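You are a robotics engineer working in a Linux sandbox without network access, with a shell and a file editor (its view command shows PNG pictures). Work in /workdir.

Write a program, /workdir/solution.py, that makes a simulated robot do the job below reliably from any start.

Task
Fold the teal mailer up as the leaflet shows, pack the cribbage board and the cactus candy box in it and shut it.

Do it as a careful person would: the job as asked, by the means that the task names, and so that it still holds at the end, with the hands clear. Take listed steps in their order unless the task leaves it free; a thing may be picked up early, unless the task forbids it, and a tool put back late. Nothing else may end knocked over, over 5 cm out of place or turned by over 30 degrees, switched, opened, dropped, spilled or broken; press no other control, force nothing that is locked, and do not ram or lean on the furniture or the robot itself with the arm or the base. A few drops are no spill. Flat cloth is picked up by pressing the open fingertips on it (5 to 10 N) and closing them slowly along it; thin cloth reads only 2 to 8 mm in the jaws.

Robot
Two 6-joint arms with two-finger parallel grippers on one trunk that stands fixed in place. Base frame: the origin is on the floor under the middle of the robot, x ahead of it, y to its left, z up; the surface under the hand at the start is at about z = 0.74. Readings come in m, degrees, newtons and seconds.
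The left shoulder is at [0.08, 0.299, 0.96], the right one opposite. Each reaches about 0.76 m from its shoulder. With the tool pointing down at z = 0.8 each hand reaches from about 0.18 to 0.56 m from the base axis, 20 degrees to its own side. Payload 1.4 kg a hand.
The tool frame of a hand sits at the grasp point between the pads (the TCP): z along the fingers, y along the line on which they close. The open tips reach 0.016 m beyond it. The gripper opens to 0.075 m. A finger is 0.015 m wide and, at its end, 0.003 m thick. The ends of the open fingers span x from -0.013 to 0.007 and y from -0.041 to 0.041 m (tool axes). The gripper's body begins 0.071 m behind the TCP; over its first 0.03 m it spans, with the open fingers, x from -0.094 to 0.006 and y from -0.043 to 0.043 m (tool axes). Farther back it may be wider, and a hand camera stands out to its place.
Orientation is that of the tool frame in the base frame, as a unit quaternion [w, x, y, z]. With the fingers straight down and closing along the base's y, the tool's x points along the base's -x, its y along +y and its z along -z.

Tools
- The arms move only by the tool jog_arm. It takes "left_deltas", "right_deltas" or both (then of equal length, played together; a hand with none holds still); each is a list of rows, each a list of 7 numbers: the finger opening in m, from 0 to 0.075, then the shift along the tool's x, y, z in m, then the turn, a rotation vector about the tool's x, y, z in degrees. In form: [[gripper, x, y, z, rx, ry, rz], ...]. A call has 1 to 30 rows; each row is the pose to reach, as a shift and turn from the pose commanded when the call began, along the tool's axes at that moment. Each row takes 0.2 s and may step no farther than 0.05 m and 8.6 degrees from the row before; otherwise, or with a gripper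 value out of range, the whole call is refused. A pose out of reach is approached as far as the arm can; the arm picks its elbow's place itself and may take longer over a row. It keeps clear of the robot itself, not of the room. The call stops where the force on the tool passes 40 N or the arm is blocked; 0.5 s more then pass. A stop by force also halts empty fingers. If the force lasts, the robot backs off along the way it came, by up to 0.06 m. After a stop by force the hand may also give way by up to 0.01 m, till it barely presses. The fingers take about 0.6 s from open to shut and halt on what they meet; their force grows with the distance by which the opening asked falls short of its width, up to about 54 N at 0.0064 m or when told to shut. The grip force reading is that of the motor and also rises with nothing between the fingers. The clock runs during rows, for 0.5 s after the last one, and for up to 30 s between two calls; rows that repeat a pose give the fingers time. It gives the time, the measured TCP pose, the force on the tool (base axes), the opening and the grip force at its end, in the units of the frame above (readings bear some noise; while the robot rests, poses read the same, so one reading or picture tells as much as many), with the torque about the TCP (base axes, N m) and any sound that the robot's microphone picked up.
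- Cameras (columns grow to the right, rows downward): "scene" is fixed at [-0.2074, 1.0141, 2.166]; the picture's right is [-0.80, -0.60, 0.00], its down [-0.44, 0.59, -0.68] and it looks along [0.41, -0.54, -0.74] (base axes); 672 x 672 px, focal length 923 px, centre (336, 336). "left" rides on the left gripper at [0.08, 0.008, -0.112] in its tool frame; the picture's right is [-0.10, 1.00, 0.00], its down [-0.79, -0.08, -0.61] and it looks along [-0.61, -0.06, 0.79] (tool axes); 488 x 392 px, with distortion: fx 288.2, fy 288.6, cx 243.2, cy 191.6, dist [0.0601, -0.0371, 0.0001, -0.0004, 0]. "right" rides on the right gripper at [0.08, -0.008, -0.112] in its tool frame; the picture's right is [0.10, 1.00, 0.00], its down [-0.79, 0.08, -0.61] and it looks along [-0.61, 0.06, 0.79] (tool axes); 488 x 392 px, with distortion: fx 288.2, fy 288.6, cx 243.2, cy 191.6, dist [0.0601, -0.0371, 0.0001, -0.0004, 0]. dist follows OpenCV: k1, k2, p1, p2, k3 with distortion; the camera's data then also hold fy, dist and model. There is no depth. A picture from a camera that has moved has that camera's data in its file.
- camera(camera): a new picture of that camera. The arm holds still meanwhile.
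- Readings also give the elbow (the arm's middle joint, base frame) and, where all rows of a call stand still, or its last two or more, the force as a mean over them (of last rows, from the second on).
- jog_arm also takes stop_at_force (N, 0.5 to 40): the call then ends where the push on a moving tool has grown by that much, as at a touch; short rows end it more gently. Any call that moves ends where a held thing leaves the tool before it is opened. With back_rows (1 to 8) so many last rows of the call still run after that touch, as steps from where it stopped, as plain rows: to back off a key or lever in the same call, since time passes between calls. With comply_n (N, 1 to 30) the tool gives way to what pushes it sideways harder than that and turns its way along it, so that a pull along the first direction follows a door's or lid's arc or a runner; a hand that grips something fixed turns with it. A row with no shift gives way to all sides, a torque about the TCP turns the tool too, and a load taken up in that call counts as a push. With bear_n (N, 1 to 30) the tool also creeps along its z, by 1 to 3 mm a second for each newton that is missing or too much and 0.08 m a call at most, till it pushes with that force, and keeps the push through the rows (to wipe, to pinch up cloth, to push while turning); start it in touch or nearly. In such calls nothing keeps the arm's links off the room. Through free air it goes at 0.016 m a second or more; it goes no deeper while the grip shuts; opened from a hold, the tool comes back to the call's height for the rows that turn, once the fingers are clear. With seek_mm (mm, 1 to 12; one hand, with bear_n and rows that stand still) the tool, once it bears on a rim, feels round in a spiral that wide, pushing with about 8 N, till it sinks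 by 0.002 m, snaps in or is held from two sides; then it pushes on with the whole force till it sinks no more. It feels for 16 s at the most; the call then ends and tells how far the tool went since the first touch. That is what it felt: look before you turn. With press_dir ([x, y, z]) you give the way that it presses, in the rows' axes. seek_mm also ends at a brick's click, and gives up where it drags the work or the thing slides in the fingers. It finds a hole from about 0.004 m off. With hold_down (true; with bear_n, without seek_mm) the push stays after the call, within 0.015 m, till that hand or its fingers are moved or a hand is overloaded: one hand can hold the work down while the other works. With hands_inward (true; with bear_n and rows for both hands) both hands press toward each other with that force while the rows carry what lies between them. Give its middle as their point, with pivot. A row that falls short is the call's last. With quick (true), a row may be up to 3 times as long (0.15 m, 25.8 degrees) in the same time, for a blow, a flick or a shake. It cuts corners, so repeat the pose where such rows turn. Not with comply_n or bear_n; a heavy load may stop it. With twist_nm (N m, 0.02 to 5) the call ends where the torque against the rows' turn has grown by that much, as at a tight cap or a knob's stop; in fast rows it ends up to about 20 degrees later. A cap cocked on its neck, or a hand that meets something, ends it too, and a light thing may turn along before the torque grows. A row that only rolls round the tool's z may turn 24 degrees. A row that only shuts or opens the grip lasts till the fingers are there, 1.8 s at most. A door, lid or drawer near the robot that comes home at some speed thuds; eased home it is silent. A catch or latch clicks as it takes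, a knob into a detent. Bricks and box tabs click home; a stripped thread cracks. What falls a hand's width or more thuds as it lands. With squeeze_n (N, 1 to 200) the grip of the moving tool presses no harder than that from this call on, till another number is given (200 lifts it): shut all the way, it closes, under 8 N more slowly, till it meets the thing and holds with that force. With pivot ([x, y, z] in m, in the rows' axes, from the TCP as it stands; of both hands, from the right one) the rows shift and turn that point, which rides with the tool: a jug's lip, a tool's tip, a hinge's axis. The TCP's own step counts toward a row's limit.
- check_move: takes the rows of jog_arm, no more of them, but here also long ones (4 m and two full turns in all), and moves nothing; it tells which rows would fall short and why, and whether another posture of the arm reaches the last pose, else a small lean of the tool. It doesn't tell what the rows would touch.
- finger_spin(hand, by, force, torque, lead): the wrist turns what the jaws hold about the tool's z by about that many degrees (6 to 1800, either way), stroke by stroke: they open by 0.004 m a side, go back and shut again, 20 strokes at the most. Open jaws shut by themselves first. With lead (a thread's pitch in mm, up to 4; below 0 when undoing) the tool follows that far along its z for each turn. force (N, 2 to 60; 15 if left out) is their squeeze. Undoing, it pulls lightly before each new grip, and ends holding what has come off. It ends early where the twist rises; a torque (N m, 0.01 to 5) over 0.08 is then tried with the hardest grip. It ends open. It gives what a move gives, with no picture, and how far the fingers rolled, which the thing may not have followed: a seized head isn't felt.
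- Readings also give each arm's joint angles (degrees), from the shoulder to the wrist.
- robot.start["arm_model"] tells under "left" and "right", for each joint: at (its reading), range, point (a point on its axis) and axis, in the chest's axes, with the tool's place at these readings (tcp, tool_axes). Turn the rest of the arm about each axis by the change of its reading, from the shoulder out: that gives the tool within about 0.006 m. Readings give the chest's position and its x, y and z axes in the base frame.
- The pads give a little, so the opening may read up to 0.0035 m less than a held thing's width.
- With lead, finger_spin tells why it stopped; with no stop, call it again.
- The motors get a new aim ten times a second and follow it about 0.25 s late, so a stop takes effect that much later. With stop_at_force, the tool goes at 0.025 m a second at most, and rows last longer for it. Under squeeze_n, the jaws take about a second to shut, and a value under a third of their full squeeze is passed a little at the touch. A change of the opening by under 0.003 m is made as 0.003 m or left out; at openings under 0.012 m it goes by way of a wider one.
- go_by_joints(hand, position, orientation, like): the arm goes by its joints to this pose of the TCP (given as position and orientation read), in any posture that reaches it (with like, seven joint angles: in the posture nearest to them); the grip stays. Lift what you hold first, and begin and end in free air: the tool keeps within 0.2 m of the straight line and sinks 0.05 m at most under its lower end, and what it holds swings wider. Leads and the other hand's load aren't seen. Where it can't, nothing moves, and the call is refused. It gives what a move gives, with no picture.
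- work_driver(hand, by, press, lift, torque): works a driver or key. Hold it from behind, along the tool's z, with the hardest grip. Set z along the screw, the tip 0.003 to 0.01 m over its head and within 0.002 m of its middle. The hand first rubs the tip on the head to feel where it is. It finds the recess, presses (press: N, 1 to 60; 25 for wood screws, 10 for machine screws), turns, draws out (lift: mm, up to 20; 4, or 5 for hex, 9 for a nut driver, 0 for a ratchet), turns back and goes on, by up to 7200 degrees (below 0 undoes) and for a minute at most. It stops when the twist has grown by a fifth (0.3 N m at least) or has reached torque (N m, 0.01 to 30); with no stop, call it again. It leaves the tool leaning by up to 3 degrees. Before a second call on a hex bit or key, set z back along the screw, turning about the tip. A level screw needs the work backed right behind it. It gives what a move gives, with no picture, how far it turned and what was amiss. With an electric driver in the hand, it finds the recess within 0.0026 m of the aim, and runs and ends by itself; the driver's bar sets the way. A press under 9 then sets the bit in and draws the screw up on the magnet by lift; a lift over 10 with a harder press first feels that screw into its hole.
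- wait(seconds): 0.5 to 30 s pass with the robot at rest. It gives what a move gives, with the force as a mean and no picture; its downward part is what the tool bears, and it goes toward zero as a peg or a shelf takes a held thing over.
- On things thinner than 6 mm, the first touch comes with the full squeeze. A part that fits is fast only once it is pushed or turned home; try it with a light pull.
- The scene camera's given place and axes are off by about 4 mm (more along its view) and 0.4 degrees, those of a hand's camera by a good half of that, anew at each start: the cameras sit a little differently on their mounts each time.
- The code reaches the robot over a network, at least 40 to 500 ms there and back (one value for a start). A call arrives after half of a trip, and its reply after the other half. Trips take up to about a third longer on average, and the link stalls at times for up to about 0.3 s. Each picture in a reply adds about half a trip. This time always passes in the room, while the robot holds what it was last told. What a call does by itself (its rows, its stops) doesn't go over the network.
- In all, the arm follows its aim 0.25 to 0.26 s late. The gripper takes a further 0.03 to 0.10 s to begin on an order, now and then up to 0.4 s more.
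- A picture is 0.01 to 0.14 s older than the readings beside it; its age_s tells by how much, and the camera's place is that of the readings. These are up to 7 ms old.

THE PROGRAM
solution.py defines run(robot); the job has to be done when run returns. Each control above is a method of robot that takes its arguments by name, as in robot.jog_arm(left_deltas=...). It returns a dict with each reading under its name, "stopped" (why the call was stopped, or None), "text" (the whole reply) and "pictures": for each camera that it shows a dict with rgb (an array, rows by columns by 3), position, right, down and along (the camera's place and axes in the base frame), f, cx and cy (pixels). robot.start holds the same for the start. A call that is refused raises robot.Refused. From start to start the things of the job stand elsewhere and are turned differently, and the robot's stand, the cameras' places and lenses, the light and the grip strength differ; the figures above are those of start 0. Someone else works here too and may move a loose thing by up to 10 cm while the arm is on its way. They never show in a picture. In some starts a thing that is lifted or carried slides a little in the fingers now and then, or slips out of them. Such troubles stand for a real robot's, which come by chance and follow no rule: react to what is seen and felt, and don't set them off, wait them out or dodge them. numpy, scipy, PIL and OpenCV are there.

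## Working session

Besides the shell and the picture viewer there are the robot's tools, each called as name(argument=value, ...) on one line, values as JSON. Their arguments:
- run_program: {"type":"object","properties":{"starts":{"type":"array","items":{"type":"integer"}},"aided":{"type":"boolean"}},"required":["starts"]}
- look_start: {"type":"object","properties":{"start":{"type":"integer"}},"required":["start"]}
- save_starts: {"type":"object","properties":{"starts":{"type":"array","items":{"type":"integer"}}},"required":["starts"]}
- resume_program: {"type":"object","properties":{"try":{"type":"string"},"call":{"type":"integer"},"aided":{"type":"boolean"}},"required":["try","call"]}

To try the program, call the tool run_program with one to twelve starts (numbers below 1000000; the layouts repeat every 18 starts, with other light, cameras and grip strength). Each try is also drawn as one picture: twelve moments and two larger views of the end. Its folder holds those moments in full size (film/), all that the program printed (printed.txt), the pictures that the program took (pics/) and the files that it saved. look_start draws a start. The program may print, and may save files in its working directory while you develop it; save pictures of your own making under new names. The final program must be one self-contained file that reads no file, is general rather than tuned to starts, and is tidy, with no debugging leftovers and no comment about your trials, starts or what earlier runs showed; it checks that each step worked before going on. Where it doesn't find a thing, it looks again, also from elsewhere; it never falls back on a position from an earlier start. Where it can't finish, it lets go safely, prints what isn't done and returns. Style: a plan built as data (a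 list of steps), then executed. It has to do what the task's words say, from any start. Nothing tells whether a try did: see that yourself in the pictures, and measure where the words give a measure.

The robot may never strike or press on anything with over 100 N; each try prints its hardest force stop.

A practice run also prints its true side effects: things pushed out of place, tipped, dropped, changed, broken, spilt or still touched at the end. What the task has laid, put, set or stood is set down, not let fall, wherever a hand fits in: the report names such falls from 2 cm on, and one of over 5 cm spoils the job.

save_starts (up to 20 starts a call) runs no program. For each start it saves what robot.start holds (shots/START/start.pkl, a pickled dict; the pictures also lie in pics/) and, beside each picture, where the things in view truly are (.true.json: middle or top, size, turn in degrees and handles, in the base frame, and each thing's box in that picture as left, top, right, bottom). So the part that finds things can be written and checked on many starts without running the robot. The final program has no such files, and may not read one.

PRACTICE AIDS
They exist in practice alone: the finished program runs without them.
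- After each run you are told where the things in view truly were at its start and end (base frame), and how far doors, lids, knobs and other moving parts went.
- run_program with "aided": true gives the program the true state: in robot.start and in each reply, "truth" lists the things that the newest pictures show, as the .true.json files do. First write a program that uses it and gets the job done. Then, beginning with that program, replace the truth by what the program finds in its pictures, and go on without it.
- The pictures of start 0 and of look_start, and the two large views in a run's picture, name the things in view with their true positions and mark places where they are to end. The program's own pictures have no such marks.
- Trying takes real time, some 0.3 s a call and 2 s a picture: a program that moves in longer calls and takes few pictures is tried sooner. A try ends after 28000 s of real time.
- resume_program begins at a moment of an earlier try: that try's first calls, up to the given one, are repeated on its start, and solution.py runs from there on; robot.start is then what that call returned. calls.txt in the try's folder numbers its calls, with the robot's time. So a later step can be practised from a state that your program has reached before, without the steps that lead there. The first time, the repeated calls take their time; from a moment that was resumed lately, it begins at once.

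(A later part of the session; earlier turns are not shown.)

```bash
cd /workdir && sed -n 1,480p src/p4.py
```

```text
# --------------------------------------------------------------------------------------------------- finding the things

NO_FORCE = np.zeros(3)
ASIDE = 335


def rest(hand):
    hand.travel(rest_pose(hand), base=ROOM)


def outlooks(hand):
    """Poses from which a hand's camera sees its half of the table."""
    return [put((x, -310 * hand.side, TABLE + 190), aim(-camera * hand.side, lean))
            for x, camera, lean in ((330, 110, 0), (430, 180, -20), (290, 180, 0), (330, 250, 0), (330, 65, 0))]


def look_around(job, search, hands):
    """Takes pictures from more and more places until `search` finds in them what it seeks."""
    views = []
    for stops in zip(*map(outlooks, hands)):
        for hand, pose in zip(hands, stops):
            hand.travel(pose, base=ROOM)
        views += [job.view(hand) for hand in (*hands, None)]
        if search(views):
            return True
    return False


def survey(job):
    """Finds the mailer, the table's edges, the leaflet's stand and the items."""
    first = [job.view(hand) for hand in (None, job.left, job.right)]
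    job.find_mailer(first, anywhere=True)

    def search(views):
        if len(views) < 6 or not (job.take_in(*views) or job.find_mailer(views, anywhere=True)):
            return False
        views = first + views
        cameras = [job.estimate.camera(view) for view in views]
        job.room.measure(views, cameras)
        for view, camera in zip(views, cameras):
            view.table = job.room.table_in(view, camera)
        return all([job.find_item(item, views) for item in job.items.values()])

    if look_around(job, search, (job.left, job.right)):
        job.done.add('survey')


def seek(job, item):
    """Finds an item that is no longer where it was."""
    hands = job.hands[item.side], job.hands[-item.side]
    if not job.find_item(item, [job.view(hand) for hand in (*hands, None)]):
        if not look_around(job, lambda views: job.find_item(item, views), hands):
            raise Trouble(f'the {item.name} is not to be seen')


# ----------------------------------------------------------------------------------------------------- moving the items

UPRIGHT = (0, 0), (-8, 0), (8, 0)
SLANTED = *UPRIGHT, (0, -8), (0, 8), (0, -14), (0, 14), (-16, 0), (16, 0), (-24, 0), (24, 0), (33, 0), (42, 0)


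def best_grasp(job, item, leans):
    """The strain and the pose, in the item's frame, of the best way to take it across its width."""
    hand, results = job.hands[item.side], []
    for heading in (0, 180):
        for along, across in leans:
            point = max(along - 20, 0), 0, 3 + abs(along) / 8 + abs(across) / 2
            pose = lying(0, 0, heading, 0) @ put(point, aim(0, along, across))
            stages = [[(hand, drawn_back(pose, back), NO_FORCE)] for back in (0, 40, 85)]
            results.append((job.strain(item.pose, stages) + (along / 60) ** 2 + (across / 25) ** 2, pose))
    return min(results, key=lambda result: result[0])


def approach(job, item, choose):
    """Brings a hand near the pose that `choose` gives in the item's frame and makes sure that the item is there."""
    for _ in range(4):
        hand, pose, before = job.hands[item.side], choose(), item.pose
        hand.travel(drawn_back(pose, 85), 75, before)
        if not job.find_item(item, [job.view(hand)], item.floor, near=True):
            seek(job, item)
        elif (apart(before, item.pose) < (25, 15)).all():
            return hand, pose
    raise Trouble(f'the {item.name} is not where it seemed to be')


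def check_held(hand, item):
    if abs(hand.opening - item.size[1]) > 5:
        hand.load = None
        hand.go(gap=item.size[1] + 9)
        hand.go(drawn_back(hand.goal(), 70))
        seek(hand.job, item)
        raise Trouble(f'the {item.name} is not in the hand')


def pick_up(job, item, choose):
    """Takes an item; returns the hand and its pose in the item's frame."""
    hand, grasp = approach(job, item, choose)
    hand.go([drawn_back(grasp, 45), drawn_back(grasp, 25)], base=item.pose)
    hand.go(grasp, base=item.pose, speed=10, learn=False)
    hand.go(gap=item.size[1] - 10, hold=4)
    check_held(hand, item)
    hand.load = item, grasp
    hand.go(shift(35 * Z) @ grasp, base=item.pose, speed=15)
    check_held(hand, item)
    return hand, grasp


def set_down(hand, pose):
    """Lowers the item in the hand to that pose in the room and lets go."""
    item, grasp = hand.load
    hand.go(shift(12 * Z) @ pose @ grasp, base=ROOM, speed=20)
    check_held(hand, item)
    hand.go(shift(-2 * Z) @ pose @ grasp, base=ROOM, speed=5, learn=False)
    hand.go(gap=item.size[1] + 9, hold=3)
    item.place, item.floor, hand.load = place_of(pose), pose[2, 3], None
    hand.go(drawn_back(pose @ grasp, 85), base=ROOM)


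def pull_in(job, item):
    """Draws an item that lies too far off to be grasped nearer, with a fingertip on its top."""
    def choose():
        hand = job.hands[item.side]
        inward = unit(apply(inv(item.pose), hand.arm.points[0]) * (1, 1, 0))
        spot = np.r_[np.clip(inward[:2] * (150, 8), (-35, -8), (35, 8)), item.size[2]]
        camera = np.degrees(np.arctan2(inward[1], inward[0]))
        aims = [aim(camera + way, *lean * inward[:2]) for lean in (30, 38, 45, 52, 57) for way in (-90, 90)]
        return min((touch(spot, each, -Z) for each in aims),
                   key=lambda pose: job.strain(item.pose, [[(hand, pose, -6 * Z)]]) + .3 * pose[2, 2])

    hand, pose = approach(job, item, choose)
    pose = item.pose @ pose
    way = unit((np.array([380, -430 * hand.side, 0]) - pose[:3, 3]) * (1, 1, 0))
    hand.contact = np.zeros(3)
    hand.go(shift(15 * Z) @ pose, 0, base=ROOM, hold=3)
    hand.go(pose, force=-6 * Z, base=ROOM, speed=5)
    hand.go([pose, shift(150 * way) @ pose], force=3 * way - 6 * Z, base=ROOM, speed=12)
    hand.go(force=-3 * Z, base=ROOM, hold=0)
    hand.go(shift(60 * Z) @ hand.at(), force=NO_FORCE, base=ROOM)
    item.place[:2] += 150 * way[:2]
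    seek(job, item)


def parking_place(job, item, hand, grasp):
    """A free place beside the room that the mailer needs, where a hand can set an item down with that grasp."""
    room, rim = job.room, block(*np.outer(item.size[:2] + (0, 40), (-.5, 0, .5)), [0])
    blank = apply(job.box, mailer_edges(job.angles))
    others = [other for other in job.items.values() if other is not item]

    def crowding(place):
        points = apply(lying(*place), rim)
        margins = [points[:, 0].min() - room.front, room.left - points[:, 1].max(), points[:, 1].min() - room.right,
                   abs(points[:, 1]).min() - ASIDE + 20, room.stand_distance(points).min() - 60,
                   cdist(points, blank).min(), *(other.distance(points).min() for other in others)]
        return shortfall(np.array(margins) / 25) + norm((place - (340, -410 * hand.side, 0)) / (400, 400, 200)) ** 2

    def cost(option):
        place, pose = option
        stages = [[(hand, drawn_back(grasp, back), NO_FORCE)] for back in (0, 85)]
        return crowding(place) + job.strain(pose, stages) + apart(pose, item.pose)[1] / 1000

    places = sorted(block(range(300, 490, 30), -hand.side * np.arange(370, 520, 20), (0, -30, 30)), key=crowding)
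    return min(((place, lying(*place + heading * Z)) for place in places[:30] for heading in (0, 180)), key=cost)[1]


def is_aside(job, item):
    if item.packed or (item.name, 'aside') in job.done:
        return True
    if abs(apply(item.pose, item.shape[0])[:, 1]).min() > ASIDE and best_grasp(job, item, UPRIGHT)[0] < .6:
        job.done.add((item.name, 'aside'))
    return (item.name, 'aside') in job.done


def put_aside(job, item):
    if best_grasp(job, item, SLANTED)[0] > 1.5:
        return pull_in(job, item)
    hand, grasp = pick_up(job, item, lambda: best_grasp(job, item, SLANTED)[1])
    target = parking_place(job, item, hand, grasp)
    hand.travel(shift(35 * Z) @ grasp, base=target)
    set_down(hand, target)
    if not job.find_item(item, [job.view(hand)]):
        seek(job, item)


def pack(job, item):
    """Lays an item in the middle of the mailer, on what is in it already."""
    hand = job.hands[item.side]
    release(job, [[(hand, put((0, 0, z), hand.aim(180, 0, -9)), NO_FORCE)] for z in (10, 90)])
    if best_grasp(job, item, UPRIGHT)[0] > 1:
        return put_aside(job, item)
    floor = CARD + sum(other.size[2] for other in job.items.values() if other.packed)
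    hand, grasp = pick_up(job, item, lambda: best_grasp(job, item, UPRIGHT)[1])
    tilt = frame(turn(X, 9), (0, 3, floor + item.size[1] / 2 * np.sin(rad(9))))
    inside = min((tilt @ lying(0, 0, heading, 0) for heading in (0, 180)),
                 key=lambda pose: -hand.side * (pose @ grasp)[0, 0])
    hand.travel(shift((hand.side * 205, -35, 35 - floor)) @ inside @ grasp)
    hand.go([shift((hand.side * x, -35, z - floor)) @ inside @ grasp for x, z in ((195, 85), (160, 100))])
    check_held(hand, item)
    hand.look()
    hand.go(shift((0, -13, 90 - floor)) @ inside @ grasp)
    set_down(hand, job.box @ inside)
    job.estimate.move_box(4, 2)
    view = job.view(hand)
    job.take_in(view)
    hand.go(shift((hand.side * 150, -35, 20)) @ hand.goal())
    rest(hand)
    if not job.find_item(item, [view], TABLE + floor):
        seek(job, item)


# ---------------------------------------------------------------------------------------------------- sliding the blank

def sliding_way(job, goal):
    """Places through which the mailer can slide to `goal` without meeting the stand or the items."""
    start, edges, stride = place_of(job.box), mailer_edges(job.angles), (15, 15, 5)
    loose = [item for item in job.items.values() if not item.packed]
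    goal = np.r_[goal[:2], start[2] + wrap(goal[2] - start[2])]

    def way(via):
        there, on = (np.linspace(a, b, 2 + int((abs(b - a) / stride).max())) for a, b in ((start, via), (via, goal)))
        return np.r_[there, on[1:]]

    def cost(places):
        points = np.array([apply(lying(*place), edges) for place in places])
        gaps = [job.room.stand_distance(points) - 20, *(item.distance(points) for item in loose)]
        astray = places[:, 0] - np.clip(places[:, 0], min(start[0], goal[0]) - 20, max(start[0], 460))
        crowding = sum(shortfall(1 + (gap.min(1) - min(gap[-1].min(), 20)) / 20) for gap in gaps)
        return norm(np.diff(places, axis=0) / stride, axis=1).sum() + 20 * crowding + astray @ astray / 200

    detours = job.random.normal(0, (50, 50, abs(goal[2] - start[2]) / 2), (80, 3)) * np.linspace(0, 1.5, 80)[:, None]
    return min(map(way, (start + goal) / 2 + detours), key=cost)


def sliding_lean(hand, points):
    """A hand that slides the blank leans toward its shoulder, the more the farther it reaches."""
    inward = (hand.arm.points[0] - points)[..., :2]
    return unit(inward) * np.clip((norm(inward, axis=-1, keepdims=True) - 420) / 4, 0, 30)


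def sliding_spots(job, way):
    """The spots of the blank on which the two hands can press for most of the way, and that part of the way."""
    grid = block(range(-195, 200, 26), range(-39, 260, 26), [CARD])
    spots = grid[np.min([outside(panel, grid) for name, panel in PANELS.items() if 'front' not in name], 0) < -12]
    tracks = np.array([apply(lying(*place), spots) for place in way])
    free = (tracks[..., 0] > job.room.front + 25) & (job.room.stand_distance(tracks) > 110)
    reaches = [norm((tracks - hand.arm.points[0])[..., :2], axis=2) for hand in (job.left, job.right)]
    nearest = [282 + job.room.berth - 2.8 * sliding_lean(hand, tracks)[..., 0] for hand in (job.left, job.right)]
    left, right = (free & (reach > 220) & (reach < 540) & (tracks[..., 0] > x) for reach, x in zip(reaches, nearest))
    fits = left[:, :, None] & right[:, None] & (tracks[:, :, None, 1] - tracks[:, None, :, 1] > 190)
    counts = np.cumprod(fits, 0).sum(0)
    balance = np.minimum(cdist(spots, spots), 280) - norm(spots[:, None] + spots - 80 * Y, axis=2) / 2
    stretch = np.add.outer(*(np.maximum(reach[0] - 420, 0) for reach in reaches))
    pair = np.unravel_index((counts + (balance - stretch) / 300).argmax(), counts.shape)
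    if counts[pair] < 2:
        raise Trouble('the blank is out of reach')
    return dict(zip((job.left, job.right), spots[list(pair)])), way[:counts[pair]]


def slide_blank(job):
    """Slides the blank with two fingertips toward the place where its front wall is lifted."""
    spots, way = sliding_spots(job, sliding_way(job, pinch_place(job)))

    def at(hand, place, height=0):
        point = apply(lying(*place), spots[hand] + height * Z)
        return put(point, aim(180 + 10 * hand.side, *sliding_lean(hand, point)))

    def pushes(hand):
        steps = np.diff([at(hand, place)[:3, 3] for place in way], axis=0)
        return np.r_[steps[:1], steps] / np.maximum(norm(np.r_[steps[:1], steps], axis=1), 3)[:, None] * 3.6 - 6 * Z

    for hand in spots:
        if hand.gap:
            rest(hand)
    for hand in spots:
        hand.contact = np.zeros(3)
        hand.travel(at(hand, way[0], 50), 0, ROOM)
    for hand in spots:
        hand.look(needed=True)
    way = way + np.outer(np.linspace(1, 0, len(way)), (place_of(job.box) - way[0] + 180) % 360 - 180)
    job.send(*(hand.plan(at(hand, way[0], 5), base=ROOM) for hand in spots))
    job.send(*(hand.plan(at(hand, way[0]), force=-6 * Z, base=ROOM, speed=5) for hand in spots))
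    spots = {hand: np.r_[hand.point()[:2], CARD] for hand in spots}
    job.send(*(hand.plan([at(hand, place) for place in way], force=pushes(hand), base=ROOM, rows=2) for hand in spots))
    job.send(*(hand.plan(hand.at(), force=-6 * Z, base=ROOM, hold=0) for hand in spots))
    was, now = (np.array(points)[:, :2] @ (1, 1j) for points in
                (list(spots.values()), [hand.at()[:3, 3] for hand in spots]))
    spin = unit(np.diff(now) / np.diff(was))[0]
    middle = now.mean() - spin * was.mean()
    job.estimate.move_box(10, 4, (middle.real, middle.imag, np.angle(spin, deg=True)))
    job.send(*(hand.plan(shift(70 * Z) @ hand.at(), force=NO_FORCE, base=ROOM) for hand in spots))
    job.inspect((job.left, job.right, None), {})


# --------------------------------------------------------------------------------------------------- holding the mailer

class Grip(namedtuple('Grip', 'crease x height lean camera')):
    """A way to hold the mailer, by a wall or its ear, with the fingers on its faces."""

    def at(self, angle):
        """The hand's pose when the wall stands at that angle."""
        way = 1 if self.crease == 'back' else -1
        hinge = frame(turn(X, way * (angle - 90)), (0, way * HALF_WIDTH, CARD / 2))
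        return hinge @ put((self.x, 0, self.height), aim(self.camera, self.lean))


def wall_grip(side, x, height, lean):
    return Grip('front', side * x, height, side * lean, 90 - 90 * side)


def ear_grip(side):
    return Grip('back', side * 109, 37, side * 30, 90 + 90 * side)


def take_hold(hand, grip):
    """The fingertips come down along the wall as it stands; the hand may be steeper, and then lifts it a little."""
    job = hand.job

    def angle():
        return np.clip(job.angles[grip.crease] + 6 * (grip.crease == 'back'), 58, 90)

    def astride_wall(back):
        return frame(grip.at(angle())[:3, :3], apply(grip.at(job.angles[grip.crease]), -back * Z))

    hand.contact = np.zeros(3)
    hand.travel(astride_wall(65), 30)
    hand.look(needed=True)
    hand.go(astride_wall(50))
    hand.go([astride_wall(10), grip.at(angle())], speed=20)
    hand.go(gap=0, hold=3)
    hand.grip, hand.bend = grip, angle()
    hand.contact = apply(inv(grip.at(90)), (np.clip(grip.x, -40, 40), grip.at(90)[1, 3], 0))
    if not 1 < hand.opening < 4.5:
        raise Trouble(f'the {hand.name} hand has missed the {grip.crease} wall')


def bent(hand, angle):
    """The pose in which a hand has the wall that it holds at that angle."""
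    return hand.grip.at(angle) @ inv(hand.grip.at(hand.bend)) @ hand.goal()


def carry(hand, place):
    """Slides the mailer to a place by the wall in the hand, which ends upright."""
    job, way = hand.job, sliding_way(hand.job, place)
    hand.go(force=-1.5 * Z, hold=0)
    hand.go([lying(*stop, job.box[2, 3]) @ bent(hand, angle)
             for stop, angle in zip(way, np.linspace(hand.bend, 90, len(way)))][1:], base=ROOM, speed=15, rate=5)
    hand.bend = 90
    job.estimate.move_box(6, 3, place)
    if hand.grip.crease not in job.estimate.fixed:
        job.estimate.expect(hand.grip.crease, 90, 4)
    hand.look()


def let_go(hand):
    job, crease = hand.job, hand.grip.crease
    if hand.force.any():
        hand.go(force=NO_FORCE, hold=0)
    hand.go(gap=30, hold=2)
    hand.grip = None
    hand.go(drawn_back(hand.goal(), 70))
    job.estimate.move_box(3, 1.5)
    if crease not in job.estimate.fixed:
        job.estimate.expect(crease, 80, 8)


def grip_stages(hand, grip):
    return [[(hand, grip.at(90), -5 * Z)], [(hand, drawn_back(grip.at(80), 65), NO_FORCE)]]


def fetch(job):
    """Takes the front wall in the way that is easiest where the mailer now stands."""
    options = [(hand, wall_grip(hand.side, x, 42, lean))
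               for hand in job.hands.values() for x in (40, -30) for lean in (35, 18, 0)]
    hand, grip = min(options, key=lambda option: job.strain(job.box, grip_stages(*option)))
    rest(hand.other)
    take_hold(hand, grip)


def release(job, stages, usual=(350, 20, -90)):
    """Leaves the mailer standing free at a place that suits those stages."""
    if not (job.left.grip or job.right.grip) and job.angles['lid'] < 30 and job.strain(job.box, stages) > .8:
        fetch(job)
    for hand in job.hands.values():
        if hand.grip:
            carry(hand, job.best_place(usual, [[(hand, hand.goal(), NO_FORCE)], *stages], [(0, -HALF_WIDTH)]))
            let_go(hand)
            hand.look()
            rest(hand)


def station(holder, grip, usual, keys, supports=()):
    """Has one hand hold the mailer down at a place that suits the other hand's key poses and forces."""
    job, held = holder.job, (holder, grip.at(90), -5 * Z)
    if holder.grip != grip:
        release(job, grip_stages(holder, grip))
        take_hold(holder, grip)
    stages = [[held, (holder.other, *key)] for key in keys]
    carry(holder, job.best_place(usual, stages, [(0, -HALF_WIDTH), *supports]))
    holder.go(force=-5 * Z, hold=0)


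def tilted(pose, degrees):
    """A pose that rides with the mailer when that is tipped about the left or right edge of its base."""
    edge, tip = np.sign(degrees) * HALF_LENGTH * X, turn(Y, degrees)
    return frame(tip, edge - tip @ edge) @ pose


def pushing(angles, name, x, y, orientation, force):
    """The pose and the force with which the shut fingertips push on a spot of a panel's outer face."""
    normal = panel_frame(angles, name)[:3, 2]
    return touch(on_panel(angles, name, x, y), orientation, normal), force * normal


def lifting(angles, name, edge, inward, reach, orientation, force):
    """The same for fingers that lie under a panel's edge, their tips `reach` beyond it."""
    axes, along = panel_frame(angles, name)[:3, :3], orientation[:, 2]
    point = on_panel(angles, name, *edge) + reach * (along if along @ axes[:, 2] < 0 else axes @ inward)
    return touch(point, orientation, axes[:, 2]), force * axes[:, 2]


def follow(hand, keys, gap=None, **options):
    """Moves a hand through key poses, each with its force."""
    hand.go([pose for pose, _ in keys], gap, [force for _, force in keys], **options)


def outcomes(crease, expected, doubt, others):
    return [{crease: (expected, doubt)}, *({crease: (angle, 10)} for angle in others)]


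# -------------------------------------------------------------------------------------------------- front and back wall

PINCH_X = -25


def heel(gap):
    """The outer face of the finger that stands on the base."""
    return (gap / 2 + 3) * Y


def on_heel(y, roll, gap, height=CARD, lean=0):
    return put((PINCH_X, y, height), aim(180, lean, roll), heel(gap))


def pinch_place(job):
    stages = [[(job.left, on_heel(-40, roll, 60), -19 * Z)] for roll in (-22, 0, 40)]
    return job.best_place((378, 60, -66), stages, [(PINCH_X, -RIM - 8)])


def is_in_place(job):
    angle = job.angles['front']
    return angle > 45 or (apart(job.box, lying(*pinch_place(job))) < ((18, 6) if angle < 5 else (45, 12))).all()


def roll_up(hand, y, rolls, gaps, lean):
    """Rolls the hand about the finger on the base while the jaws close, so that the other finger lifts the wall."""
    hand.contact = heel(gaps[0])
    for part in np.linspace(0, 1, 7)[1:].reshape(3, 2):
        widths = np.interp(part, (0, 1), gaps)
        hand.go([on_heel(y - 4 * t, np.interp(t, (0, 1), rolls), width + 2, lean=lean * t)
                 for t, width in zip(part, widths)], widths, torque=-400 * X, rate=2.5)
    y = hand.point(heel(gaps[1] + 2))[1]
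    hand.go(on_heel(y, rolls[1] - 22, gaps[1] + 2), force=-8 * Z, torque=NO_FORCE, hold=0)
    hand.go(on_heel(y + 2, rolls[1] - 22, 75), 75, hold=2)
    hand.go(on_heel(y + 4, 0, 75, CARD + 8), force=NO_FORCE)


def stand_on_base(hand, behind, force):
    y = behind + 3 - HALF_WIDTH
    hand.contact = heel(75)
    hand.go(on_heel(y, -1, 75, CARD + 4), 75)
    hand.go(on_heel(y, -1, 75), force=-force * Z, speed=5, hold=0)
    return y


def over_front_wall(job):
    """Brings the left hand over the front wall, unless it is there."""
    hand, above = job.left, on_heel(-37, -1, 75, 30)
    if (apart(hand.goal(), above) > (35, 10)).any():
        if job.right.point()[0] < 200:
```

```bash
cd /workdir && sed -n 481,983p src/p4.py
```

```text
            rest(job.right)
        hand.travel(shift(30 * Z) @ above, 75)
        hand.look(needed=True)
        hand.go(above)
        hand.look(needed=True)
    return hand


def pinch_flat_wall(hand):
    """One finger pushes against the flat wall's edge, while the other stands on the base."""
    def at_edge(y, z):
        return put((PINCH_X, y - RIM, z), aim(180, 0, -4), hand.contact)

    hand.contact = -37.5 * Y
    hand.go(at_edge(-6, 5), 75)
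    hand.look()
    hand.go(at_edge(-6, -1), force=-2 * Z, speed=5, hold=0)
    hand.go(at_edge(9, -1), force=(0, 2, -2), speed=5)
    y, hand.contact = hand.point(heel(75))[1], 28 * Y
    hand.go(on_heel(y, -2.3, 75), force=-19 * Z, hold=0)
    hand.go(force=(0, 5, -19), hold=0)
    hand.go(on_heel(y, -2.3, 75), 69, hold=2)
    roll_up(hand, y - 2, (-2.3, 28), (69, 61), 0)
    hand.job.estimate.move_box(0, 0, place_of(hand.job.box @ shift(6 * Y)))


def pinch_front_wall(job):
    """Lifts the front wall by its edge. Each stroke leaves it higher; after one that slips, the next is firmer."""
    hand = over_front_wall(job)
    angle, push = job.angles['front'], 6 if job.firmly else 3
    if angle < (11 if job.firmly else 5):
        pinch_flat_wall(hand)
    else:
        y, gap = stand_on_base(hand, 8 + push, 18), WALL * np.cos(rad(angle)) + 6
        hand.go(force=(0, push, -18), hold=0)
        hand.go(on_heel(y - 1, -1, gap + 2), gap, hold=3)
        roll_up(hand, y - 2, (0, 40), (gap, gap - 11), -8)
    job.estimate.move_box(4, 2)
    job.inspect((hand, job.right), {'front': (angle + 11, 9)})
    job.firmly = job.angles['front'] < angle + 2.5 and not job.firmly


def raise_front_wall(job):
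    """Shuts the jaws on the slanting front wall, which turns it upright."""
    hand = over_front_wall(job)
    y, gap = stand_on_base(hand, 7, 15), WALL * np.cos(rad(job.angles['front'])) + 7
    hand.go(on_heel(y, -1, gap), gap, hold=2)
    for part in np.linspace(0, 1, 7)[1:].reshape(3, 2):
        hand.go([on_heel(4.5 - HALF_WIDTH, 2 + 8 * t, gap * (1 - t) + 3) for t in part], gap * (1 - part),
                speed=3, hold=2)
    crease, hand.contact = np.array([PINCH_X, -HALF_WIDTH, CARD / 2]), np.zeros(3)
    hand.go(put(crease, aim(180, 0, 21), 3 * Z), force=-10 * Z, torque=-400 * X, rate=2.5)
    hand.go(put(crease, aim(180), 3 * Z), force=-5 * Z, torque=NO_FORCE, rate=2.5)
    hand.go(gap=30, hold=3)
    hand.go(put(crease + 80 * Z, aim(180)), force=NO_FORCE)
    job.estimate.move_box(8, 3, place_of(job.box @ shift(5 * Y)))
    job.inspect((hand, job.right), *outcomes('front', 58, 8, [35]))


def overbend(hand, grip, usual, top, stages, supports=(), **options):
    """Bends a wall far beyond upright and waits, so that it springs back no farther than nearly upright."""
    job = hand.job
    release(job, grip_stages(hand, grip))
    take_hold(hand, grip)
    stages = [*stages, *([(hand, grip.at(angle), NO_FORCE)] for angle in (90, top))]
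    carry(hand, job.best_place(usual, stages, [(0, -HALF_WIDTH), *supports]))
    poses = [bent(hand, angle) for angle in (85, *np.linspace(90, top, 5)[1:])]
    hand.go(poses[1:], rate=4, **options)
    job.wait(12)
    hand.go(poses[-2::-1], force=NO_FORCE, torque=NO_FORCE, rate=4)
    let_go(hand)
    job.estimate.move_box(5, 3)
    job.inspect((hand, hand.other), *outcomes(grip.crease, 81, 6, [60]))


def back_wall_keys():
    """The left fingertip's way from under the tuck flap, down the lid, to the back wall's outer face."""
    keys = []
    for k, (back, lid, y, force) in enumerate([(25, 12, 0, .5), (42, 18, 0, .5), (58, 16, 195, 1), (70, 10, 150, 1),
                                               (80, 5, 103, 2.5), (102, 0, 103, 2.5)], 1):
        angles, t = {'back': back, 'lid': lid}, min(1, k / 4)
        orientation = aim(290 - 28 * t, 6 * t - 57, 34 * t - 18)
        pose, push = (pushing(angles, 'lid' if y > RIM else 'back', -60, y, orientation, force) if y else
                      lifting(angles, 'flap', (-72.6, 224), X, 26, orientation, force))
        keys.append((shift(3 * Z) @ pose, push))
    return keys


def beside_flap(x, z, y=228):
    return touch((x, y, z), aim(290, -57, -18), -Z)


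def back_wall_stages(job):
    keys = [(beside_flap(-110, 4), NO_FORCE), (beside_flap(-48, 4), NO_FORCE), *back_wall_keys()[1::2]]
    return [[(job.right, wall_grip(1, 30, 5, 0).at(90), -22 * Z), (job.left, *key)] for key in keys]


def set_front_wall(job):
    overbend(job.left, wall_grip(-1, 30, 19.5, 14), (375, 60, -68), 143, back_wall_stages(job), [(30, -HALF_WIDTH)],
             force=-2 * Z, torque=-150 * X)


def raise_back_wall(job):
    """One hand tips the blank, then presses its base down, while the other gets under the lid and sweeps it up."""
    left, right, keys, grip = job.left, job.right, back_wall_keys(), wall_grip(1, 30, 22, 0)
    release(job, grip_stages(right, grip))
    left.contact = np.zeros(3)
    left.travel(beside_flap(-190, 70, 215), 0)
    take_hold(right, grip)
    carry(right, job.best_place((375, 60, -68), back_wall_stages(job), [(30, -HALF_WIDTH)]))
    left.look()
    held = right.goal()
    if job.angles['back'] < 15:
        job.send(right.plan(tilted(held, 11), rate=3), left.plan(beside_flap(-110, 30)))
        left.go([beside_flap(-95, 4), beside_flap(-48, 4)], speed=15)
        right.go(tilted(held, 1), rate=3)
        job.estimate.move_box(4, 2, place_of(job.box @ lying(5, 0, -1, 0)))
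    else:
        left.go([beside_flap(-110, 4), beside_flap(-48, 4)], speed=15)
    right.contact, right.grip = -18 * Y, None
    right.go(put((30, -33, 14), aim(0, 0, -2), right.contact), 30, hold=2)
    right.go(put((30, -33, CARD), aim(0, 0, -2), right.contact), speed=6, hold=0, learn=False)
    right.go(force=-22 * Z, hold=0)
    follow(left, keys, speed=15)
    job.wait(4)
    away = [frame(keys[-1][0][:3, :3], point) for point in ((-62, 76, 52), (-150, 135, 80))]
    left.go(away, force=NO_FORCE, speed=20)
    right.go([put(right.point() + step, aim(0, 0, -2)) for step in ((0, -4, 10), (0, -10, 85))], 40, NO_FORCE)
    job.estimate.move_box(6, 3)
    job.estimate.expect('front', 82, 6)
    job.estimate.expect('lid', 0, 2)
    job.inspect((right, left, None), *outcomes('back', 52, 8, [0, 25]))
    rest(right)


def set_back_wall(job):
    overbend(job.left, ear_grip(-1), (380, 20, -90), 143, [])


# ------------------------------------------------------------------------------------------------------- ears and wings

def between(angle, angles, values):
    return [np.interp(angle, angles, column) for column in np.transpose(values)]


def fold_in(hand, name, key, grip, usual, top, seconds):
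    """Pushes an ear or a wing far beyond its place and waits there. `key` gives pose and force for each angle."""
    job, hand.contact = hand.job, np.zeros(3)
    start = min(job.angles[name], 60) - 20
    station(hand.other, grip, usual, [(drawn_back(key(start)[0], 60), NO_FORCE), *map(key, (start, 62, 110, top))])
    hand.travel(drawn_back(key(start)[0], 70), 0)
    hand.look(needed=True)
    hand.go([drawn_back(key(start)[0], 45), key(start)[0]], speed=20)
    job.estimate.expect(name, 60, 40)
    for part in np.array_split(np.linspace(start + 20, top, 10), 3):
        follow(hand, [key(angle) for angle in part], speed=10)
    job.wait(seconds)
    hand.go([key(angle)[0] for angle in (125, 100, 75)] + [drawn_back(key(70)[0], 70)], force=NO_FORCE, speed=15)
    job.inspect((hand, hand.other, None), *outcomes(name, 88, 7, [60, 30, 0]))
    rest(hand)


def holding(side):
    """The grip on the front wall with which the other hand keeps the mailer while that side is worked on."""
    return wall_grip(-1, 55, 32, 33) if side > 0 else wall_grip(1, 40, 40, 35)


def fold_ear(job, side, wall):
    hand, way = job.hands[side], 1 if wall == 'back' else -1
    name = f'{hand.name} {wall} ear'
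    aims = {'front': ((340, -10, -28), (320, -26, -10), (312, -36, -2)),
            'back': ((250, -54, 3), (280, -52, -7), (339, -26, -24))}[wall]
    usual = {'right back ear': (350, -40, -98), 'right front ear': (360, -30, -78),
             'left back ear': (380, 50, -92), 'left front ear': (380, 50, -100)}[name]

    def key(angle):
        force = np.interp(angle, (0, 25, 50, 85), (0, 3, 3, 1.5))
        return pushing({**job.angles, name: angle}, name, side * 122, way * (HALF_WIDTH + 22),
                       hand.aim(*between(angle, (-10, 65, 148), aims)), force)

    fold_in(hand, name, key, holding(side), usual, 148, 6)


def fold_wing(job, side):
    hand = job.hands[side]
    name, aims = f'{hand.name} wing', ((226, -35, -7), (264, -39, -15), (268, -42, -36))

    def key(angle):
        lid = np.interp(angle, (-5, 20, 45, 75, 110, 142), (0, 13, 21, 19, 6, -2))
        return pushing({'back': 90, 'lid': lid, name: angle}, name, side * 119, RIM + 58,
                       hand.aim(*between(angle, (-20, 60, 150), aims)), np.interp(angle, (0, 40, 140), (0, 2.5, 3)))

    usual = (335, -85, -64) if side > 0 else (325, 79, -114)
    fold_in(hand, name, key, wall_grip(-side, 40, 40, 35), usual, 150, 8)


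# ------------------------------------------------------------------------------------------------------- the side walls

def side_angles(hand, outer, top, inner):
    return {f'{hand.name} outer': outer, f'{hand.name} top': top, f'{hand.name} inner': inner}


def side_states(hand):
    """How a side flap can be after it has been rolled: with its tab in the slot, sprung back, or fallen."""
    return [side_angles(hand, *state) for state in
            (((90, 3), (75, 10), (105, 10)), ((52, 10), (50, 10), (62, 12)), ((20, 12), (3, 5), (3, 5)))]


def expect_side(hand, *beliefs):
    for crease, belief in side_angles(hand, *beliefs).items():
        hand.job.estimate.expect(crease, *belief)


def look_at_side(hand, *beliefs):
    expect_side(hand, *beliefs)
    hand.job.estimate.move_box(5, 3)
    hand.look()


def under_side(hand, x, z):
    return touch((hand.side * x, -8, z), hand.aim(270, -52, 0), -Z)


def lifting_side(hand, outer, bow):
    t = np.clip((outer - 30) / 60, 0, 1)
    return lifting(side_angles(hand, outer, bow, bow), f'{hand.name} inner', (hand.side * 219.5, -8), -hand.side * X,
                   25, hand.aim(270, 17 * t - 52, -28 * t), .8)


def rolling_side(hand, angle, lean):
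    """The pose and the force of the inner finger on the inner wall, when that is bent by an angle in all."""
    angles, wall = side_angles(hand, 90, angle / 2, angle / 2), f'{hand.name} inner'
    pose = put(on_panel(angles, wall, hand.side * 195, -3, -1.5), hand.aim(270, -lean, -32), hand.side * 26.5 * Y)
    return pose, 1.5 * panel_frame(angles, wall)[:3, 2]


def astride(hand, x, z, lean, gap):
    """The pose with the outer fingertip at x and z, and the other one toward the middle of the mailer."""
    return put((hand.side * x, -3, z), hand.aim(270, -lean, -32), -hand.side * gap / 2 * Y)


def raise_flat_side(hand):
    """The other hand tips the mailer, so that a fingertip gets under the side flap and sweeps it up and over.

    A back wall that is still loose leans back meanwhile, which lets the flap pass the lid's wing.
    """
    job, holder = hand.job, hand.other
    hand.travel(under_side(hand, 250, 60), 0)
    hand.look(needed=True)
    held, leaning = holder.goal(), bent(holder, 90 if 'back' in job.estimate.fixed else 84)
    job.send(holder.plan(tilted(held, -7 * hand.side), force=NO_FORCE, rate=3), hand.plan(under_side(hand, 238, 20)))
    hand.go([under_side(hand, 235, 4), under_side(hand, 197, 4)], speed=15)
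    holder.go(leaning, force=-5 * Z, rate=3)
    expect_side(hand, *[(45, 30)] * 3)
    follow(hand, [lifting_side(hand, outer, min(outer / 5, 11)) for outer in range(15, 91, 15)], speed=15)
    holder.go(held, rate=3)
    look_at_side(hand, (90, 5), (10, 8), (10, 8))
    hand.contact = hand.side * 26.5 * Y
    hand.go(rolling_side(hand, 30, 35)[0], [50], speed=4, hold=2)
    follow(hand, [rolling_side(hand, *key) for key in ((50, 35), (70, 33), (90, 25))], speed=10)


def raise_bent_side(hand):
    """The outer finger pushes a side flap that has sprung back upright again."""
    start = astride(hand, 102 + 36 / np.tan(rad(hand.job.angles[f'{hand.name} outer'])), 36, 35, 65)
    hand.travel(drawn_back(start, 70), 65)
    hand.look(needed=True)
    expect_side(hand, *[(60, 30)] * 3)
    hand.go([drawn_back(start, 50), start, astride(hand, 90.5, 40, 35, 65)], speed=10)


def hold_for_side(hand):
    """Till one side is locked, the other hand has to keep the back wall upright, or its ear would be in the way."""
    keys = [(under_side(hand, 238, 4), NO_FORCE), lifting_side(hand, 45, 9), lifting_side(hand, 90, 11),
            rolling_side(hand, 70, 33), (astride(hand, 84.5, 12, 0, 0), NO_FORCE)]
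    grip, usual = (ear_grip(-1), (375, 50, -90)) if hand.side > 0 else (holding(hand.side), (380, 30, -95))
    station(hand.other, grip, usual, keys, [(hand.side * 197, -8), (hand.side * HALF_LENGTH, -20)])
    hand.contact = np.zeros(3)


def rock_side(hand):
    """Rocks the double wall between jaws that are just as wide as it is thick, so that its tab finds the slot."""
    for _ in range(4):
        hand.go([astride(hand, 90.5, 20, 0, 13)], [13], speed=3, hold=3)
        hand.go(gap=9.5, hold=5)
        hand.go([astride(hand, 84.5, z, lean, 0) for z, lean in ((20, -4), (16, 4), (12, 0))], speed=3, rate=2)
        if 9.1 < hand.opening < 10.2:
            break
    hand.go(gap=26, hold=2)
    hand.go([shift(75 * Z) @ hand.goal(), shift(75 * Z) @ drawn_back(hand.goal(), 40)])
    hand.job.done.add(('tab seated', hand.side))
    inspect_side(hand)
    rest(hand)


def roll_side(job, side):
    """Rolls a side flap over the ears between the fingers."""
    hand = job.hands[side]
    hold_for_side(hand)
    (raise_flat_side if job.angles[f'{hand.name} outer'] < 30 else raise_bent_side)(hand)
    hand.contact = side * 26.5 * Y
    look_at_side(hand, (90, 5), (60, 20), (35, 20))
    for z, lean in ((40, 15), (28, 6), (20, 0)):
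        hand.go(astride(hand, 90.5, z, lean, 50), [50], -1.5 * Z, speed=10)
    hand.contact, job.sounds = np.zeros(3), ''
    hand.go([astride(hand, 90.5, 20, 0, gap) for gap in (42, 34)], (42, 34), NO_FORCE, speed=3, hold=3)
    look_at_side(hand, (90, 5), (85, 10), (68, 10))
    hand.go([astride(hand, 90.5, 20, 0, gap) for gap in (26, 18)], (26, 18), speed=3, hold=3)
    rock_side(hand)


def seat_tab(job, side):
    """Takes a rolled side wall whose tab stands beside the slot between the fingers again."""
    hand = job.hands[side]
    hold_for_side(hand)
    hand.travel(astride(hand, 84.5, 95, 0, 0), 28)
    hand.look(needed=True)
    hand.go(astride(hand, 84.5, 20, 0, 0), speed=12)
    hand.go(gap=18, hold=3)
    rock_side(hand)


def press_tab(job, side):
    """Presses on the top of a side wall whose tab is in its slot, so that the tab clicks and goes right home."""
    hand = job.hands[side]

    def over(z):
        return put((side * 80, 0, z), hand.aim(180, 0, -20))

    hand.contact = np.zeros(3)
    if side < 0:
        release(job, [[(hand, over(z), -16 * Z)] for z in (68, 110)])
    hand.travel(over(105), 0)
    inspect_side(hand)
    for force in 16, 19:
        if is_rolled(job, side):
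            hand.go(over(80))
            hand.go(over(68), speed=6, hold=0, learn=False)
            hand.go(force=-force * Z, hold=3)
            hand.go(over(110), force=NO_FORCE)
            inspect_side(hand)
    if is_locked(job, side):
        job.done.add(('tab pressed', side))
    else:
        job.done.discard(('tab seated', side))
    rest(hand)


def inspect_side(hand):
    """Notes the click of a tab, and looks at how the side wall stands."""
    job = hand.job
    if 'click' in job.sounds:
        job.sounds, ears = '', {f'{hand.name} {wall} ear': 90 for wall in ('front', 'back')}
        for crease, angle in {**side_angles(hand, 90, 88, 91), **ears, 'front': 89, 'back': 89}.items():
            job.estimate.fix(crease, angle)
    if is_locked(job, hand.side):
        hand.look()
    else:
        job.inspect((hand, hand.other, None), *side_states(hand))


def is_locked(job, side):
    return f'{job.hands[side].name} top' in job.estimate.fixed


def is_seated(job, side):
    return is_locked(job, side) or ('tab seated', side) in job.done


def is_pressed(job, side):
    return ('tab pressed', side) in job.done


def is_rolled(job, side):
    outer, top, inner = (job.angles[crease] for crease in side_angles(job.hands[side], 0, 0, 0))
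    return is_locked(job, side) or outer > 78 and top + inner > 145


# -------------------------------------------------------------------------------------------------------------- the lid

LID_PLACE = 372, 50, -92


def lid_frame(lid):
    return panel_frame({'back': 90, 'lid': lid}, 'lid')


def flap_point(lid, flap, *point):
    return on_panel({'back': 90, 'lid': lid, 'flap': flap}, 'flap', *point)


def lid_aim(roll, lean):
    return turn(X, roll) @ aim(180, -lean)


def bearing(force, slant):
    """A force downward, slanted toward the back."""
    return -force * turn(X, slant) @ Z


def on_flap(lid, flap, roll):
    return put(flap_point(lid, flap, -30, 247, CARD / 2), lid_aim(roll, 12))


def fork(lid, flap, roll, gap, off=0):
    """The pose with the near fingertip on the tuck flap."""
    return put(flap_point(lid, flap, -10, 249, -off), lid_aim(roll, 10), (0, -gap / 2, 1.2))


def lid_stages(job):
    poses = on_flap(0, 0, 18), on_flap(8, 70, 78), fork(0, 65, 6, 70, 30), fork(12, 134, -11, 28), fork(70, 134, 47, 28)
    return [[(job.left, pose, -3 * Z)] for pose in poses]


def crease_flap(job):
    """Takes the tuck flap by its faces and rolls it forward, bearing down so that the mailer stays."""
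    hand = job.left
    release(job, lid_stages(job), LID_PLACE)
    lid, flap = job.angles['lid'], job.angles['flap']
    hand.contact = np.zeros(3)
    hand.travel(drawn_back(on_flap(lid, flap, lid + flap + 18), 45), 45)
    hand.look(needed=True)
    hand.go(on_flap(lid, flap, lid + flap + 7))
    hand.go(gap=0, hold=3)
    if not 1 < hand.opening < 4.5:
        raise Trouble('the hand has missed the tuck flap')
    job.estimate.expect('flap', 40, 25)
    hand.go([on_flap(lid, flap, lid + flap) for lid, flap in ((5, 12), (7, 28), (8, 48), (8, 70))],
            force=bearing(3, 10), speed=12, rate=4)
    job.wait(8)
    hand.go([on_flap(4, 52, 56), on_flap(0, 36, 36)], force=NO_FORCE, speed=12, rate=4)

    def far_finger(lid, flap, roll, off=0):
        return put(flap_point(lid, flap, -25, 248, -off), lid_aim(roll, 12), (0, 22, 1.5))

    hand.contact = 22 * Y
    hand.go(gap=26, hold=2)
    hand.go(far_finger(0, 36, 36, 4), [44], speed=6, hold=2)
    hand.go(far_finger(0, 36, 10, 1), rate=4)
    follow(hand, [(far_finger(*key[:3]), bearing(*key[3:])) for key in (
        (11, 42, 8, 3, 5), (18, 52, 10, 4.5, 20), (21, 65, 15, 5, 27), (22, 80, 22, 5.3, 26), (20, 95, 20, 5.5, 24),
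        (18, 108, 16, 5.8, 24))], speed=6)
    job.wait(8)
    hand.go([far_finger(12, 80, 14), far_finger(5, 60, 12, 8), far_finger(5, 60, 12, 35)], force=NO_FORCE, speed=12)
    job.estimate.move_box(3, 1.5)
    job.estimate.expect('lid', 3, 4)
    job.inspect((hand, job.right, None), *outcomes('flap', 64, 8, [40, 15]))


def lid_under_finger(hand):
    """The lid's angle, and the distance from its hinge, where the far fingertip touches it."""
    _, y, z = hand.point(hand.opening / 2 * Y) - (0, HALF_WIDTH, WALL + CARD / 2)
    return np.degrees(np.arctan2(-y, z)) + 1.5, np.hypot(y, z)


def fold_flap_under(hand):
    """The near finger pushes the tuck flap down; then the jaws fold it against the lid."""
    job = hand.job
    hand.contact = -20 * Y
    hand.travel(shift(30 * Z) @ fork(job.angles['lid'], job.angles['flap'], 6, 70, 3), 70)
    hand.look(needed=True)
    lid, flap = min(job.angles['lid'], 55), job.angles['flap']
    hand.go([fork(lid, flap, 6, 70, 10), fork(lid, flap, 6, 70, 3)], speed=8)
    job.estimate.expect('lid', 45, 40)
    job.estimate.expect('flap', 90, 30)
    lid = max(lid, 12)
    for keys in (((max(flap, 88), 18, 66, 3, 12), (max(flap, 106), 14, 60, 3.6, 20)),
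                 ((110, 8, 47, 3.6, 20), (112, 4, 37, 3.5, 20)),
                 ((120, 0, 34, 3, 15), (127, 0, 31, 2.5, 8), (134, 0, 28, 2, 0))):
        follow(hand, [(fork(lid, flap, lid / 2 - 17 + roll, gap), bearing(*force)) for flap, roll, gap, *force in keys],
               [key[2] for key in keys], speed=4, rate=3, hold=3)


def shut_lid(job):
    """Folds the tuck flap under between the fingers, swings it in behind the front wall and presses the lid down."""
    hand = job.left
    release(job, lid_stages(job), LID_PLACE)
    fold_flap_under(hand)
    lid = lid_under_finger(hand)[0]
    held = inv(job.box @ lid_frame(lid)) @ hand.at()
    hand.contact = 14 * Y
    while lid < 85 and (short := 69 - lid_under_finger(hand)[0]) > 2:
        before, lid = lid, lid + min(short, 45)
        hand.go([lid_frame(angle) @ held for angle in np.linspace(before, lid, 4)[1:]], force=bearing(3, 18), speed=8)
    spot = apply(hand.goal(), (0, 14, 1.5))
    hand.contact = 30 * Y
    hand.go([put(spot, lid_aim(roll, 10), (0, gap / 2, 1.5)) for roll, gap in ((32, 34), (16, 48), (2, 70))],
            [34, 48, 70], bearing(3, -5), speed=4, rate=3, hold=2)
    job.estimate.move_box(5, 2)
    job.estimate.expect('lid', 67, 7)
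    job.estimate.expect('flap', 105, 7)
    hand.look()
    radius = max(lid_under_finger(hand)[1], 58)
    hand.go([put(apply(lid_frame(lid), (-10, RIM + radius, 0)), lid_aim(0, 10), (0, 35, 1.5)) for lid in (80, 89)],
            force=-4 * Z, speed=6)
    hand.go(force=-12 * Z, hold=3)
    job.wait(3)
    hand.go(shift(80 * Z) @ hand.goal(), force=NO_FORCE, speed=10)
    hand.travel(viewpoint((0, -10, 45), aim(180, -20), 290))
    job.estimate.move_box(4, 2)
    job.inspect((hand, job.right, None), {'back': (91, 1), 'lid': (90, 3), 'flap': (88, 3)},
                {'lid': (62, 10), 'flap': (105, 10)}, *({'lid': (lid, 10), 'flap': (80, 15)} for lid in (10, 40)))
    rest(hand)
```

```bash
cd /workdir && cat src/p5.py; cat src/build.py; cat sm; cat lg
```

```text
# ------------------------------------------------------------------------------------------------------------- the plan

Step = namedtuple('Step', 'name action test tries', defaults=[5])


def stands(crease, angle, slack=0):
    """The test that a crease has got to an angle and has since not sunk below it by more than `slack`."""
    def test(job):
        if job.angles[crease] >= angle:
            job.done.add((crease, angle))
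        return (crease, angle) in job.done and job.angles[crease] >= angle - slack

    return test


def item_step(words, name, action, test):
    return Step(words.format(name), lambda job: action(job, job.items[name]), lambda job: test(job, job.items[name]), 8)


def side_step(words, side, action, test):
    return Step(words, lambda job: action(job, side), lambda job: test(job, side), 6)


def side_steps(side, name):
    def ear(wall):
        folded = stands(f'{name} {wall} ear', 76, 8)
        return Step(f'fold the {name} {wall} ear in', lambda job: fold_ear(job, side, wall),
                    lambda job: is_rolled(job, side) or folded(job))

    return [ear('back'), ear('front'), side_step(f'roll the {name} side wall over', side, roll_side, is_rolled),
            side_step(f'work the {name} tab into its slot', side, seat_tab, is_seated),
            side_step(f'press the {name} tab home', side, press_tab, is_pressed)]


ITEMS = 'cribbage board', 'candy box'
PLAN = [
    Step('find the mailer and the items', survey, lambda job: 'survey' in job.done, 2),
    *(item_step('put the {} aside', name, put_aside, is_aside) for name in ITEMS),
    Step('slide the blank into place', slide_blank, is_in_place, 16),
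    Step('lift the front wall', pinch_front_wall, stands('front', 40), 30),
    Step('raise the front wall', raise_front_wall, stands('front', 52)),
    Step('make the front wall stay up', set_front_wall, stands('front', 72, 14)),
    Step('raise the back wall', raise_back_wall, stands('back', 38)),
    Step('make the back wall stay up', set_back_wall, stands('back', 70, 14)),
    *side_steps(1, 'right'),
    *side_steps(-1, 'left'),
    *(item_step('pack the {}', name, pack, lambda job, item: item.packed) for name in ITEMS),
    Step("fold the lid's left wing in", lambda job: fold_wing(job, -1), stands('left wing', 80)),
    Step("fold the lid's right wing in", lambda job: fold_wing(job, 1), stands('right wing', 80)),
    Step('bend the tuck flap', crease_flap, stands('flap', 45)),
    Step('shut the lid', shut_lid, stands('lid', 84)),
]


def clear_hands(job):
    """Sets down what the hands hold, lets go of the mailer and takes the hands away."""
    for hand in sorted(job.hands.values(), key=lambda hand: bool(hand.grip)):
        hand.go(hand.at(), force=NO_FORCE, torque=NO_FORCE, base=ROOM, learn=False)
        if hand.load:
            item, grasp = hand.load
            check_held(hand, item)
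            hand.travel(shift(35 * Z) @ grasp, base=item.pose)
            set_down(hand, item.pose)
        elif hand.grip:
            let_go(hand)
        elif hand.at()[2, 3] < TABLE + 150:
            hand.go(gap=max(hand.gap, min(hand.opening + 25, 75) * (hand.opening > 1)), hold=2)
            hand.go(drawn_back(hand.goal(), 70), speed=15)
    for hand in job.hands.values():
        rest(hand)


def recover(job):
    """Clears the hands and finds out how the mailer is now."""
    clear_hands(job)
    job.estimate.move_box(10, 5)
    unsure = [crease for crease in CREASES if crease in job.estimate.unsure and crease not in job.estimate.fixed]
    job.inspect((job.left, job.right, None),
                *({crease: (later if k else first, 14) for k, crease in enumerate(unsure)}
                  for first in (0, 30, 60, 90) for later in (0, 45, 90)[:len(unsure) + 1]))


def work(job):
    """Always does the first step whose result is missing. Returns the steps that are left when one keeps failing."""
    tries = dict.fromkeys(PLAN, 0)
    while step := next((step for step in PLAN if not step.test(job)), None):
        if tries[step] == step.tries:
            break
        tries[step] += 1
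        print(step.name)
        job.estimate.unsure = ()
        try:
            step.action(job)
        except Trouble as trouble:
            print(f'  {trouble}')
            attempt(recover, job)
    return PLAN[PLAN.index(step):] if step else []


def attempt(action, job):
    for _ in range(3):
        try:
            return action(job)
        except Trouble as trouble:
            print(f'  {trouble}')


def run(robot):
    job = Job(robot)
    left = work(job)
    attempt(clear_hands, job)
    print('not done: ' + '; '.join(step.name for step in left) if left else 'the mailer is packed and shut')
import sys
s=''.join(open(f'/workdir/src/p{k}.py').read() for k in(1,2,3,4,5))
if sys.argv[1:]:
    s+=open('/workdir/src/devwrap.py').read()
    if len(sys.argv)>2: s+=f'DEV.update({sys.argv[2]})\n'
    if len(sys.argv)>3: s+=open(sys.argv[3]).read()
compile(s,'solution.py','exec'); open('/workdir/solution.py','w').write(s); print(len(s.splitlines()),'lines')
#!/usr/bin/env python3
import sys,glob,re
for d in sorted(glob.glob(f'/workdir/runs/{sys.argv[1]}*'),key=lambda d:(d.split('_')[0],int(d.split('start')[1]))):
    L=open(d+'/log.txt').read().splitlines(); out=[]; n=0; last=None; bad=0
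    for l in L:
        m=re.match(r'\s+(\d+) ',l)
        if m: n=int(m.group(1))
        if l.startswith('=='):
            name=l[3:].split(' |')[0]; c=re.search(r'call (\d+)',l).group(1)
            sh=''.join(w[0] if w not in('left','right') else w[0].upper() for w in name.replace("lid's",'').split() if w not in('the','in','over','home'))
            out.append(f'{sh}{c}' if sh!=last else f'+{c}'); last=sh
        elif 'TROUBLE' in l: out.append(f'[!{n} {l.split("TROUBLE ")[1][:70]}]')
        elif l.startswith('#   ') and not any(l[4:40] in o for o in out[-1:]): out.append(f'[r!{n} {l[4:70]}]')
        elif 'LEAFLET' in l: out.append('{'+l.strip()+'}')
        elif 'BAD' in l: out.append(f'b{n}')
        elif "'heard'" in l: out.append('<'+re.search(r"'heard': '([^']*)'",l).group(1)+f'{n}>')
        elif 'Traceback' in l: out.append('CRASH '+L[-3][:150])
    t=[l for l in L if l.startswith('==')][-1]
    print(d.split('/')[-1],re.search(r't=\d+ real=\d+ cpu=\d+',t).group(0),' '.join(out))
#!/bin/bash
# lg RUN [from-call [to-call]] : compact log
f=$(ls -d /workdir/runs/$1* | tail -1)/log.txt
awk -v a=${2:-0} -v b=${3:-99999} '{ if ($1 ~ /^[0-9]+$/) n=$1; if (n>=a && n<=b) print }' $f | grep -v '^# [a-z]' | sed -E "s/ (lfe|lbe|rfe|rbe|lo|ro)=(89|90|91)( |$)/ /g; s/ (lfe|lbe|rfe|rbe|lo|ro)=(89|90|91)( |$)/ /g; s/ (lt|rt)=8[3-6](\(8[0-9]\))? (li|ri)=9[3-5](\(9[0-9]\))?//g; s/:[0-9]+ \|/ |/; s/-0([] ])/0\1/g; s/^  //" | cut -c1-${W:-190}
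```

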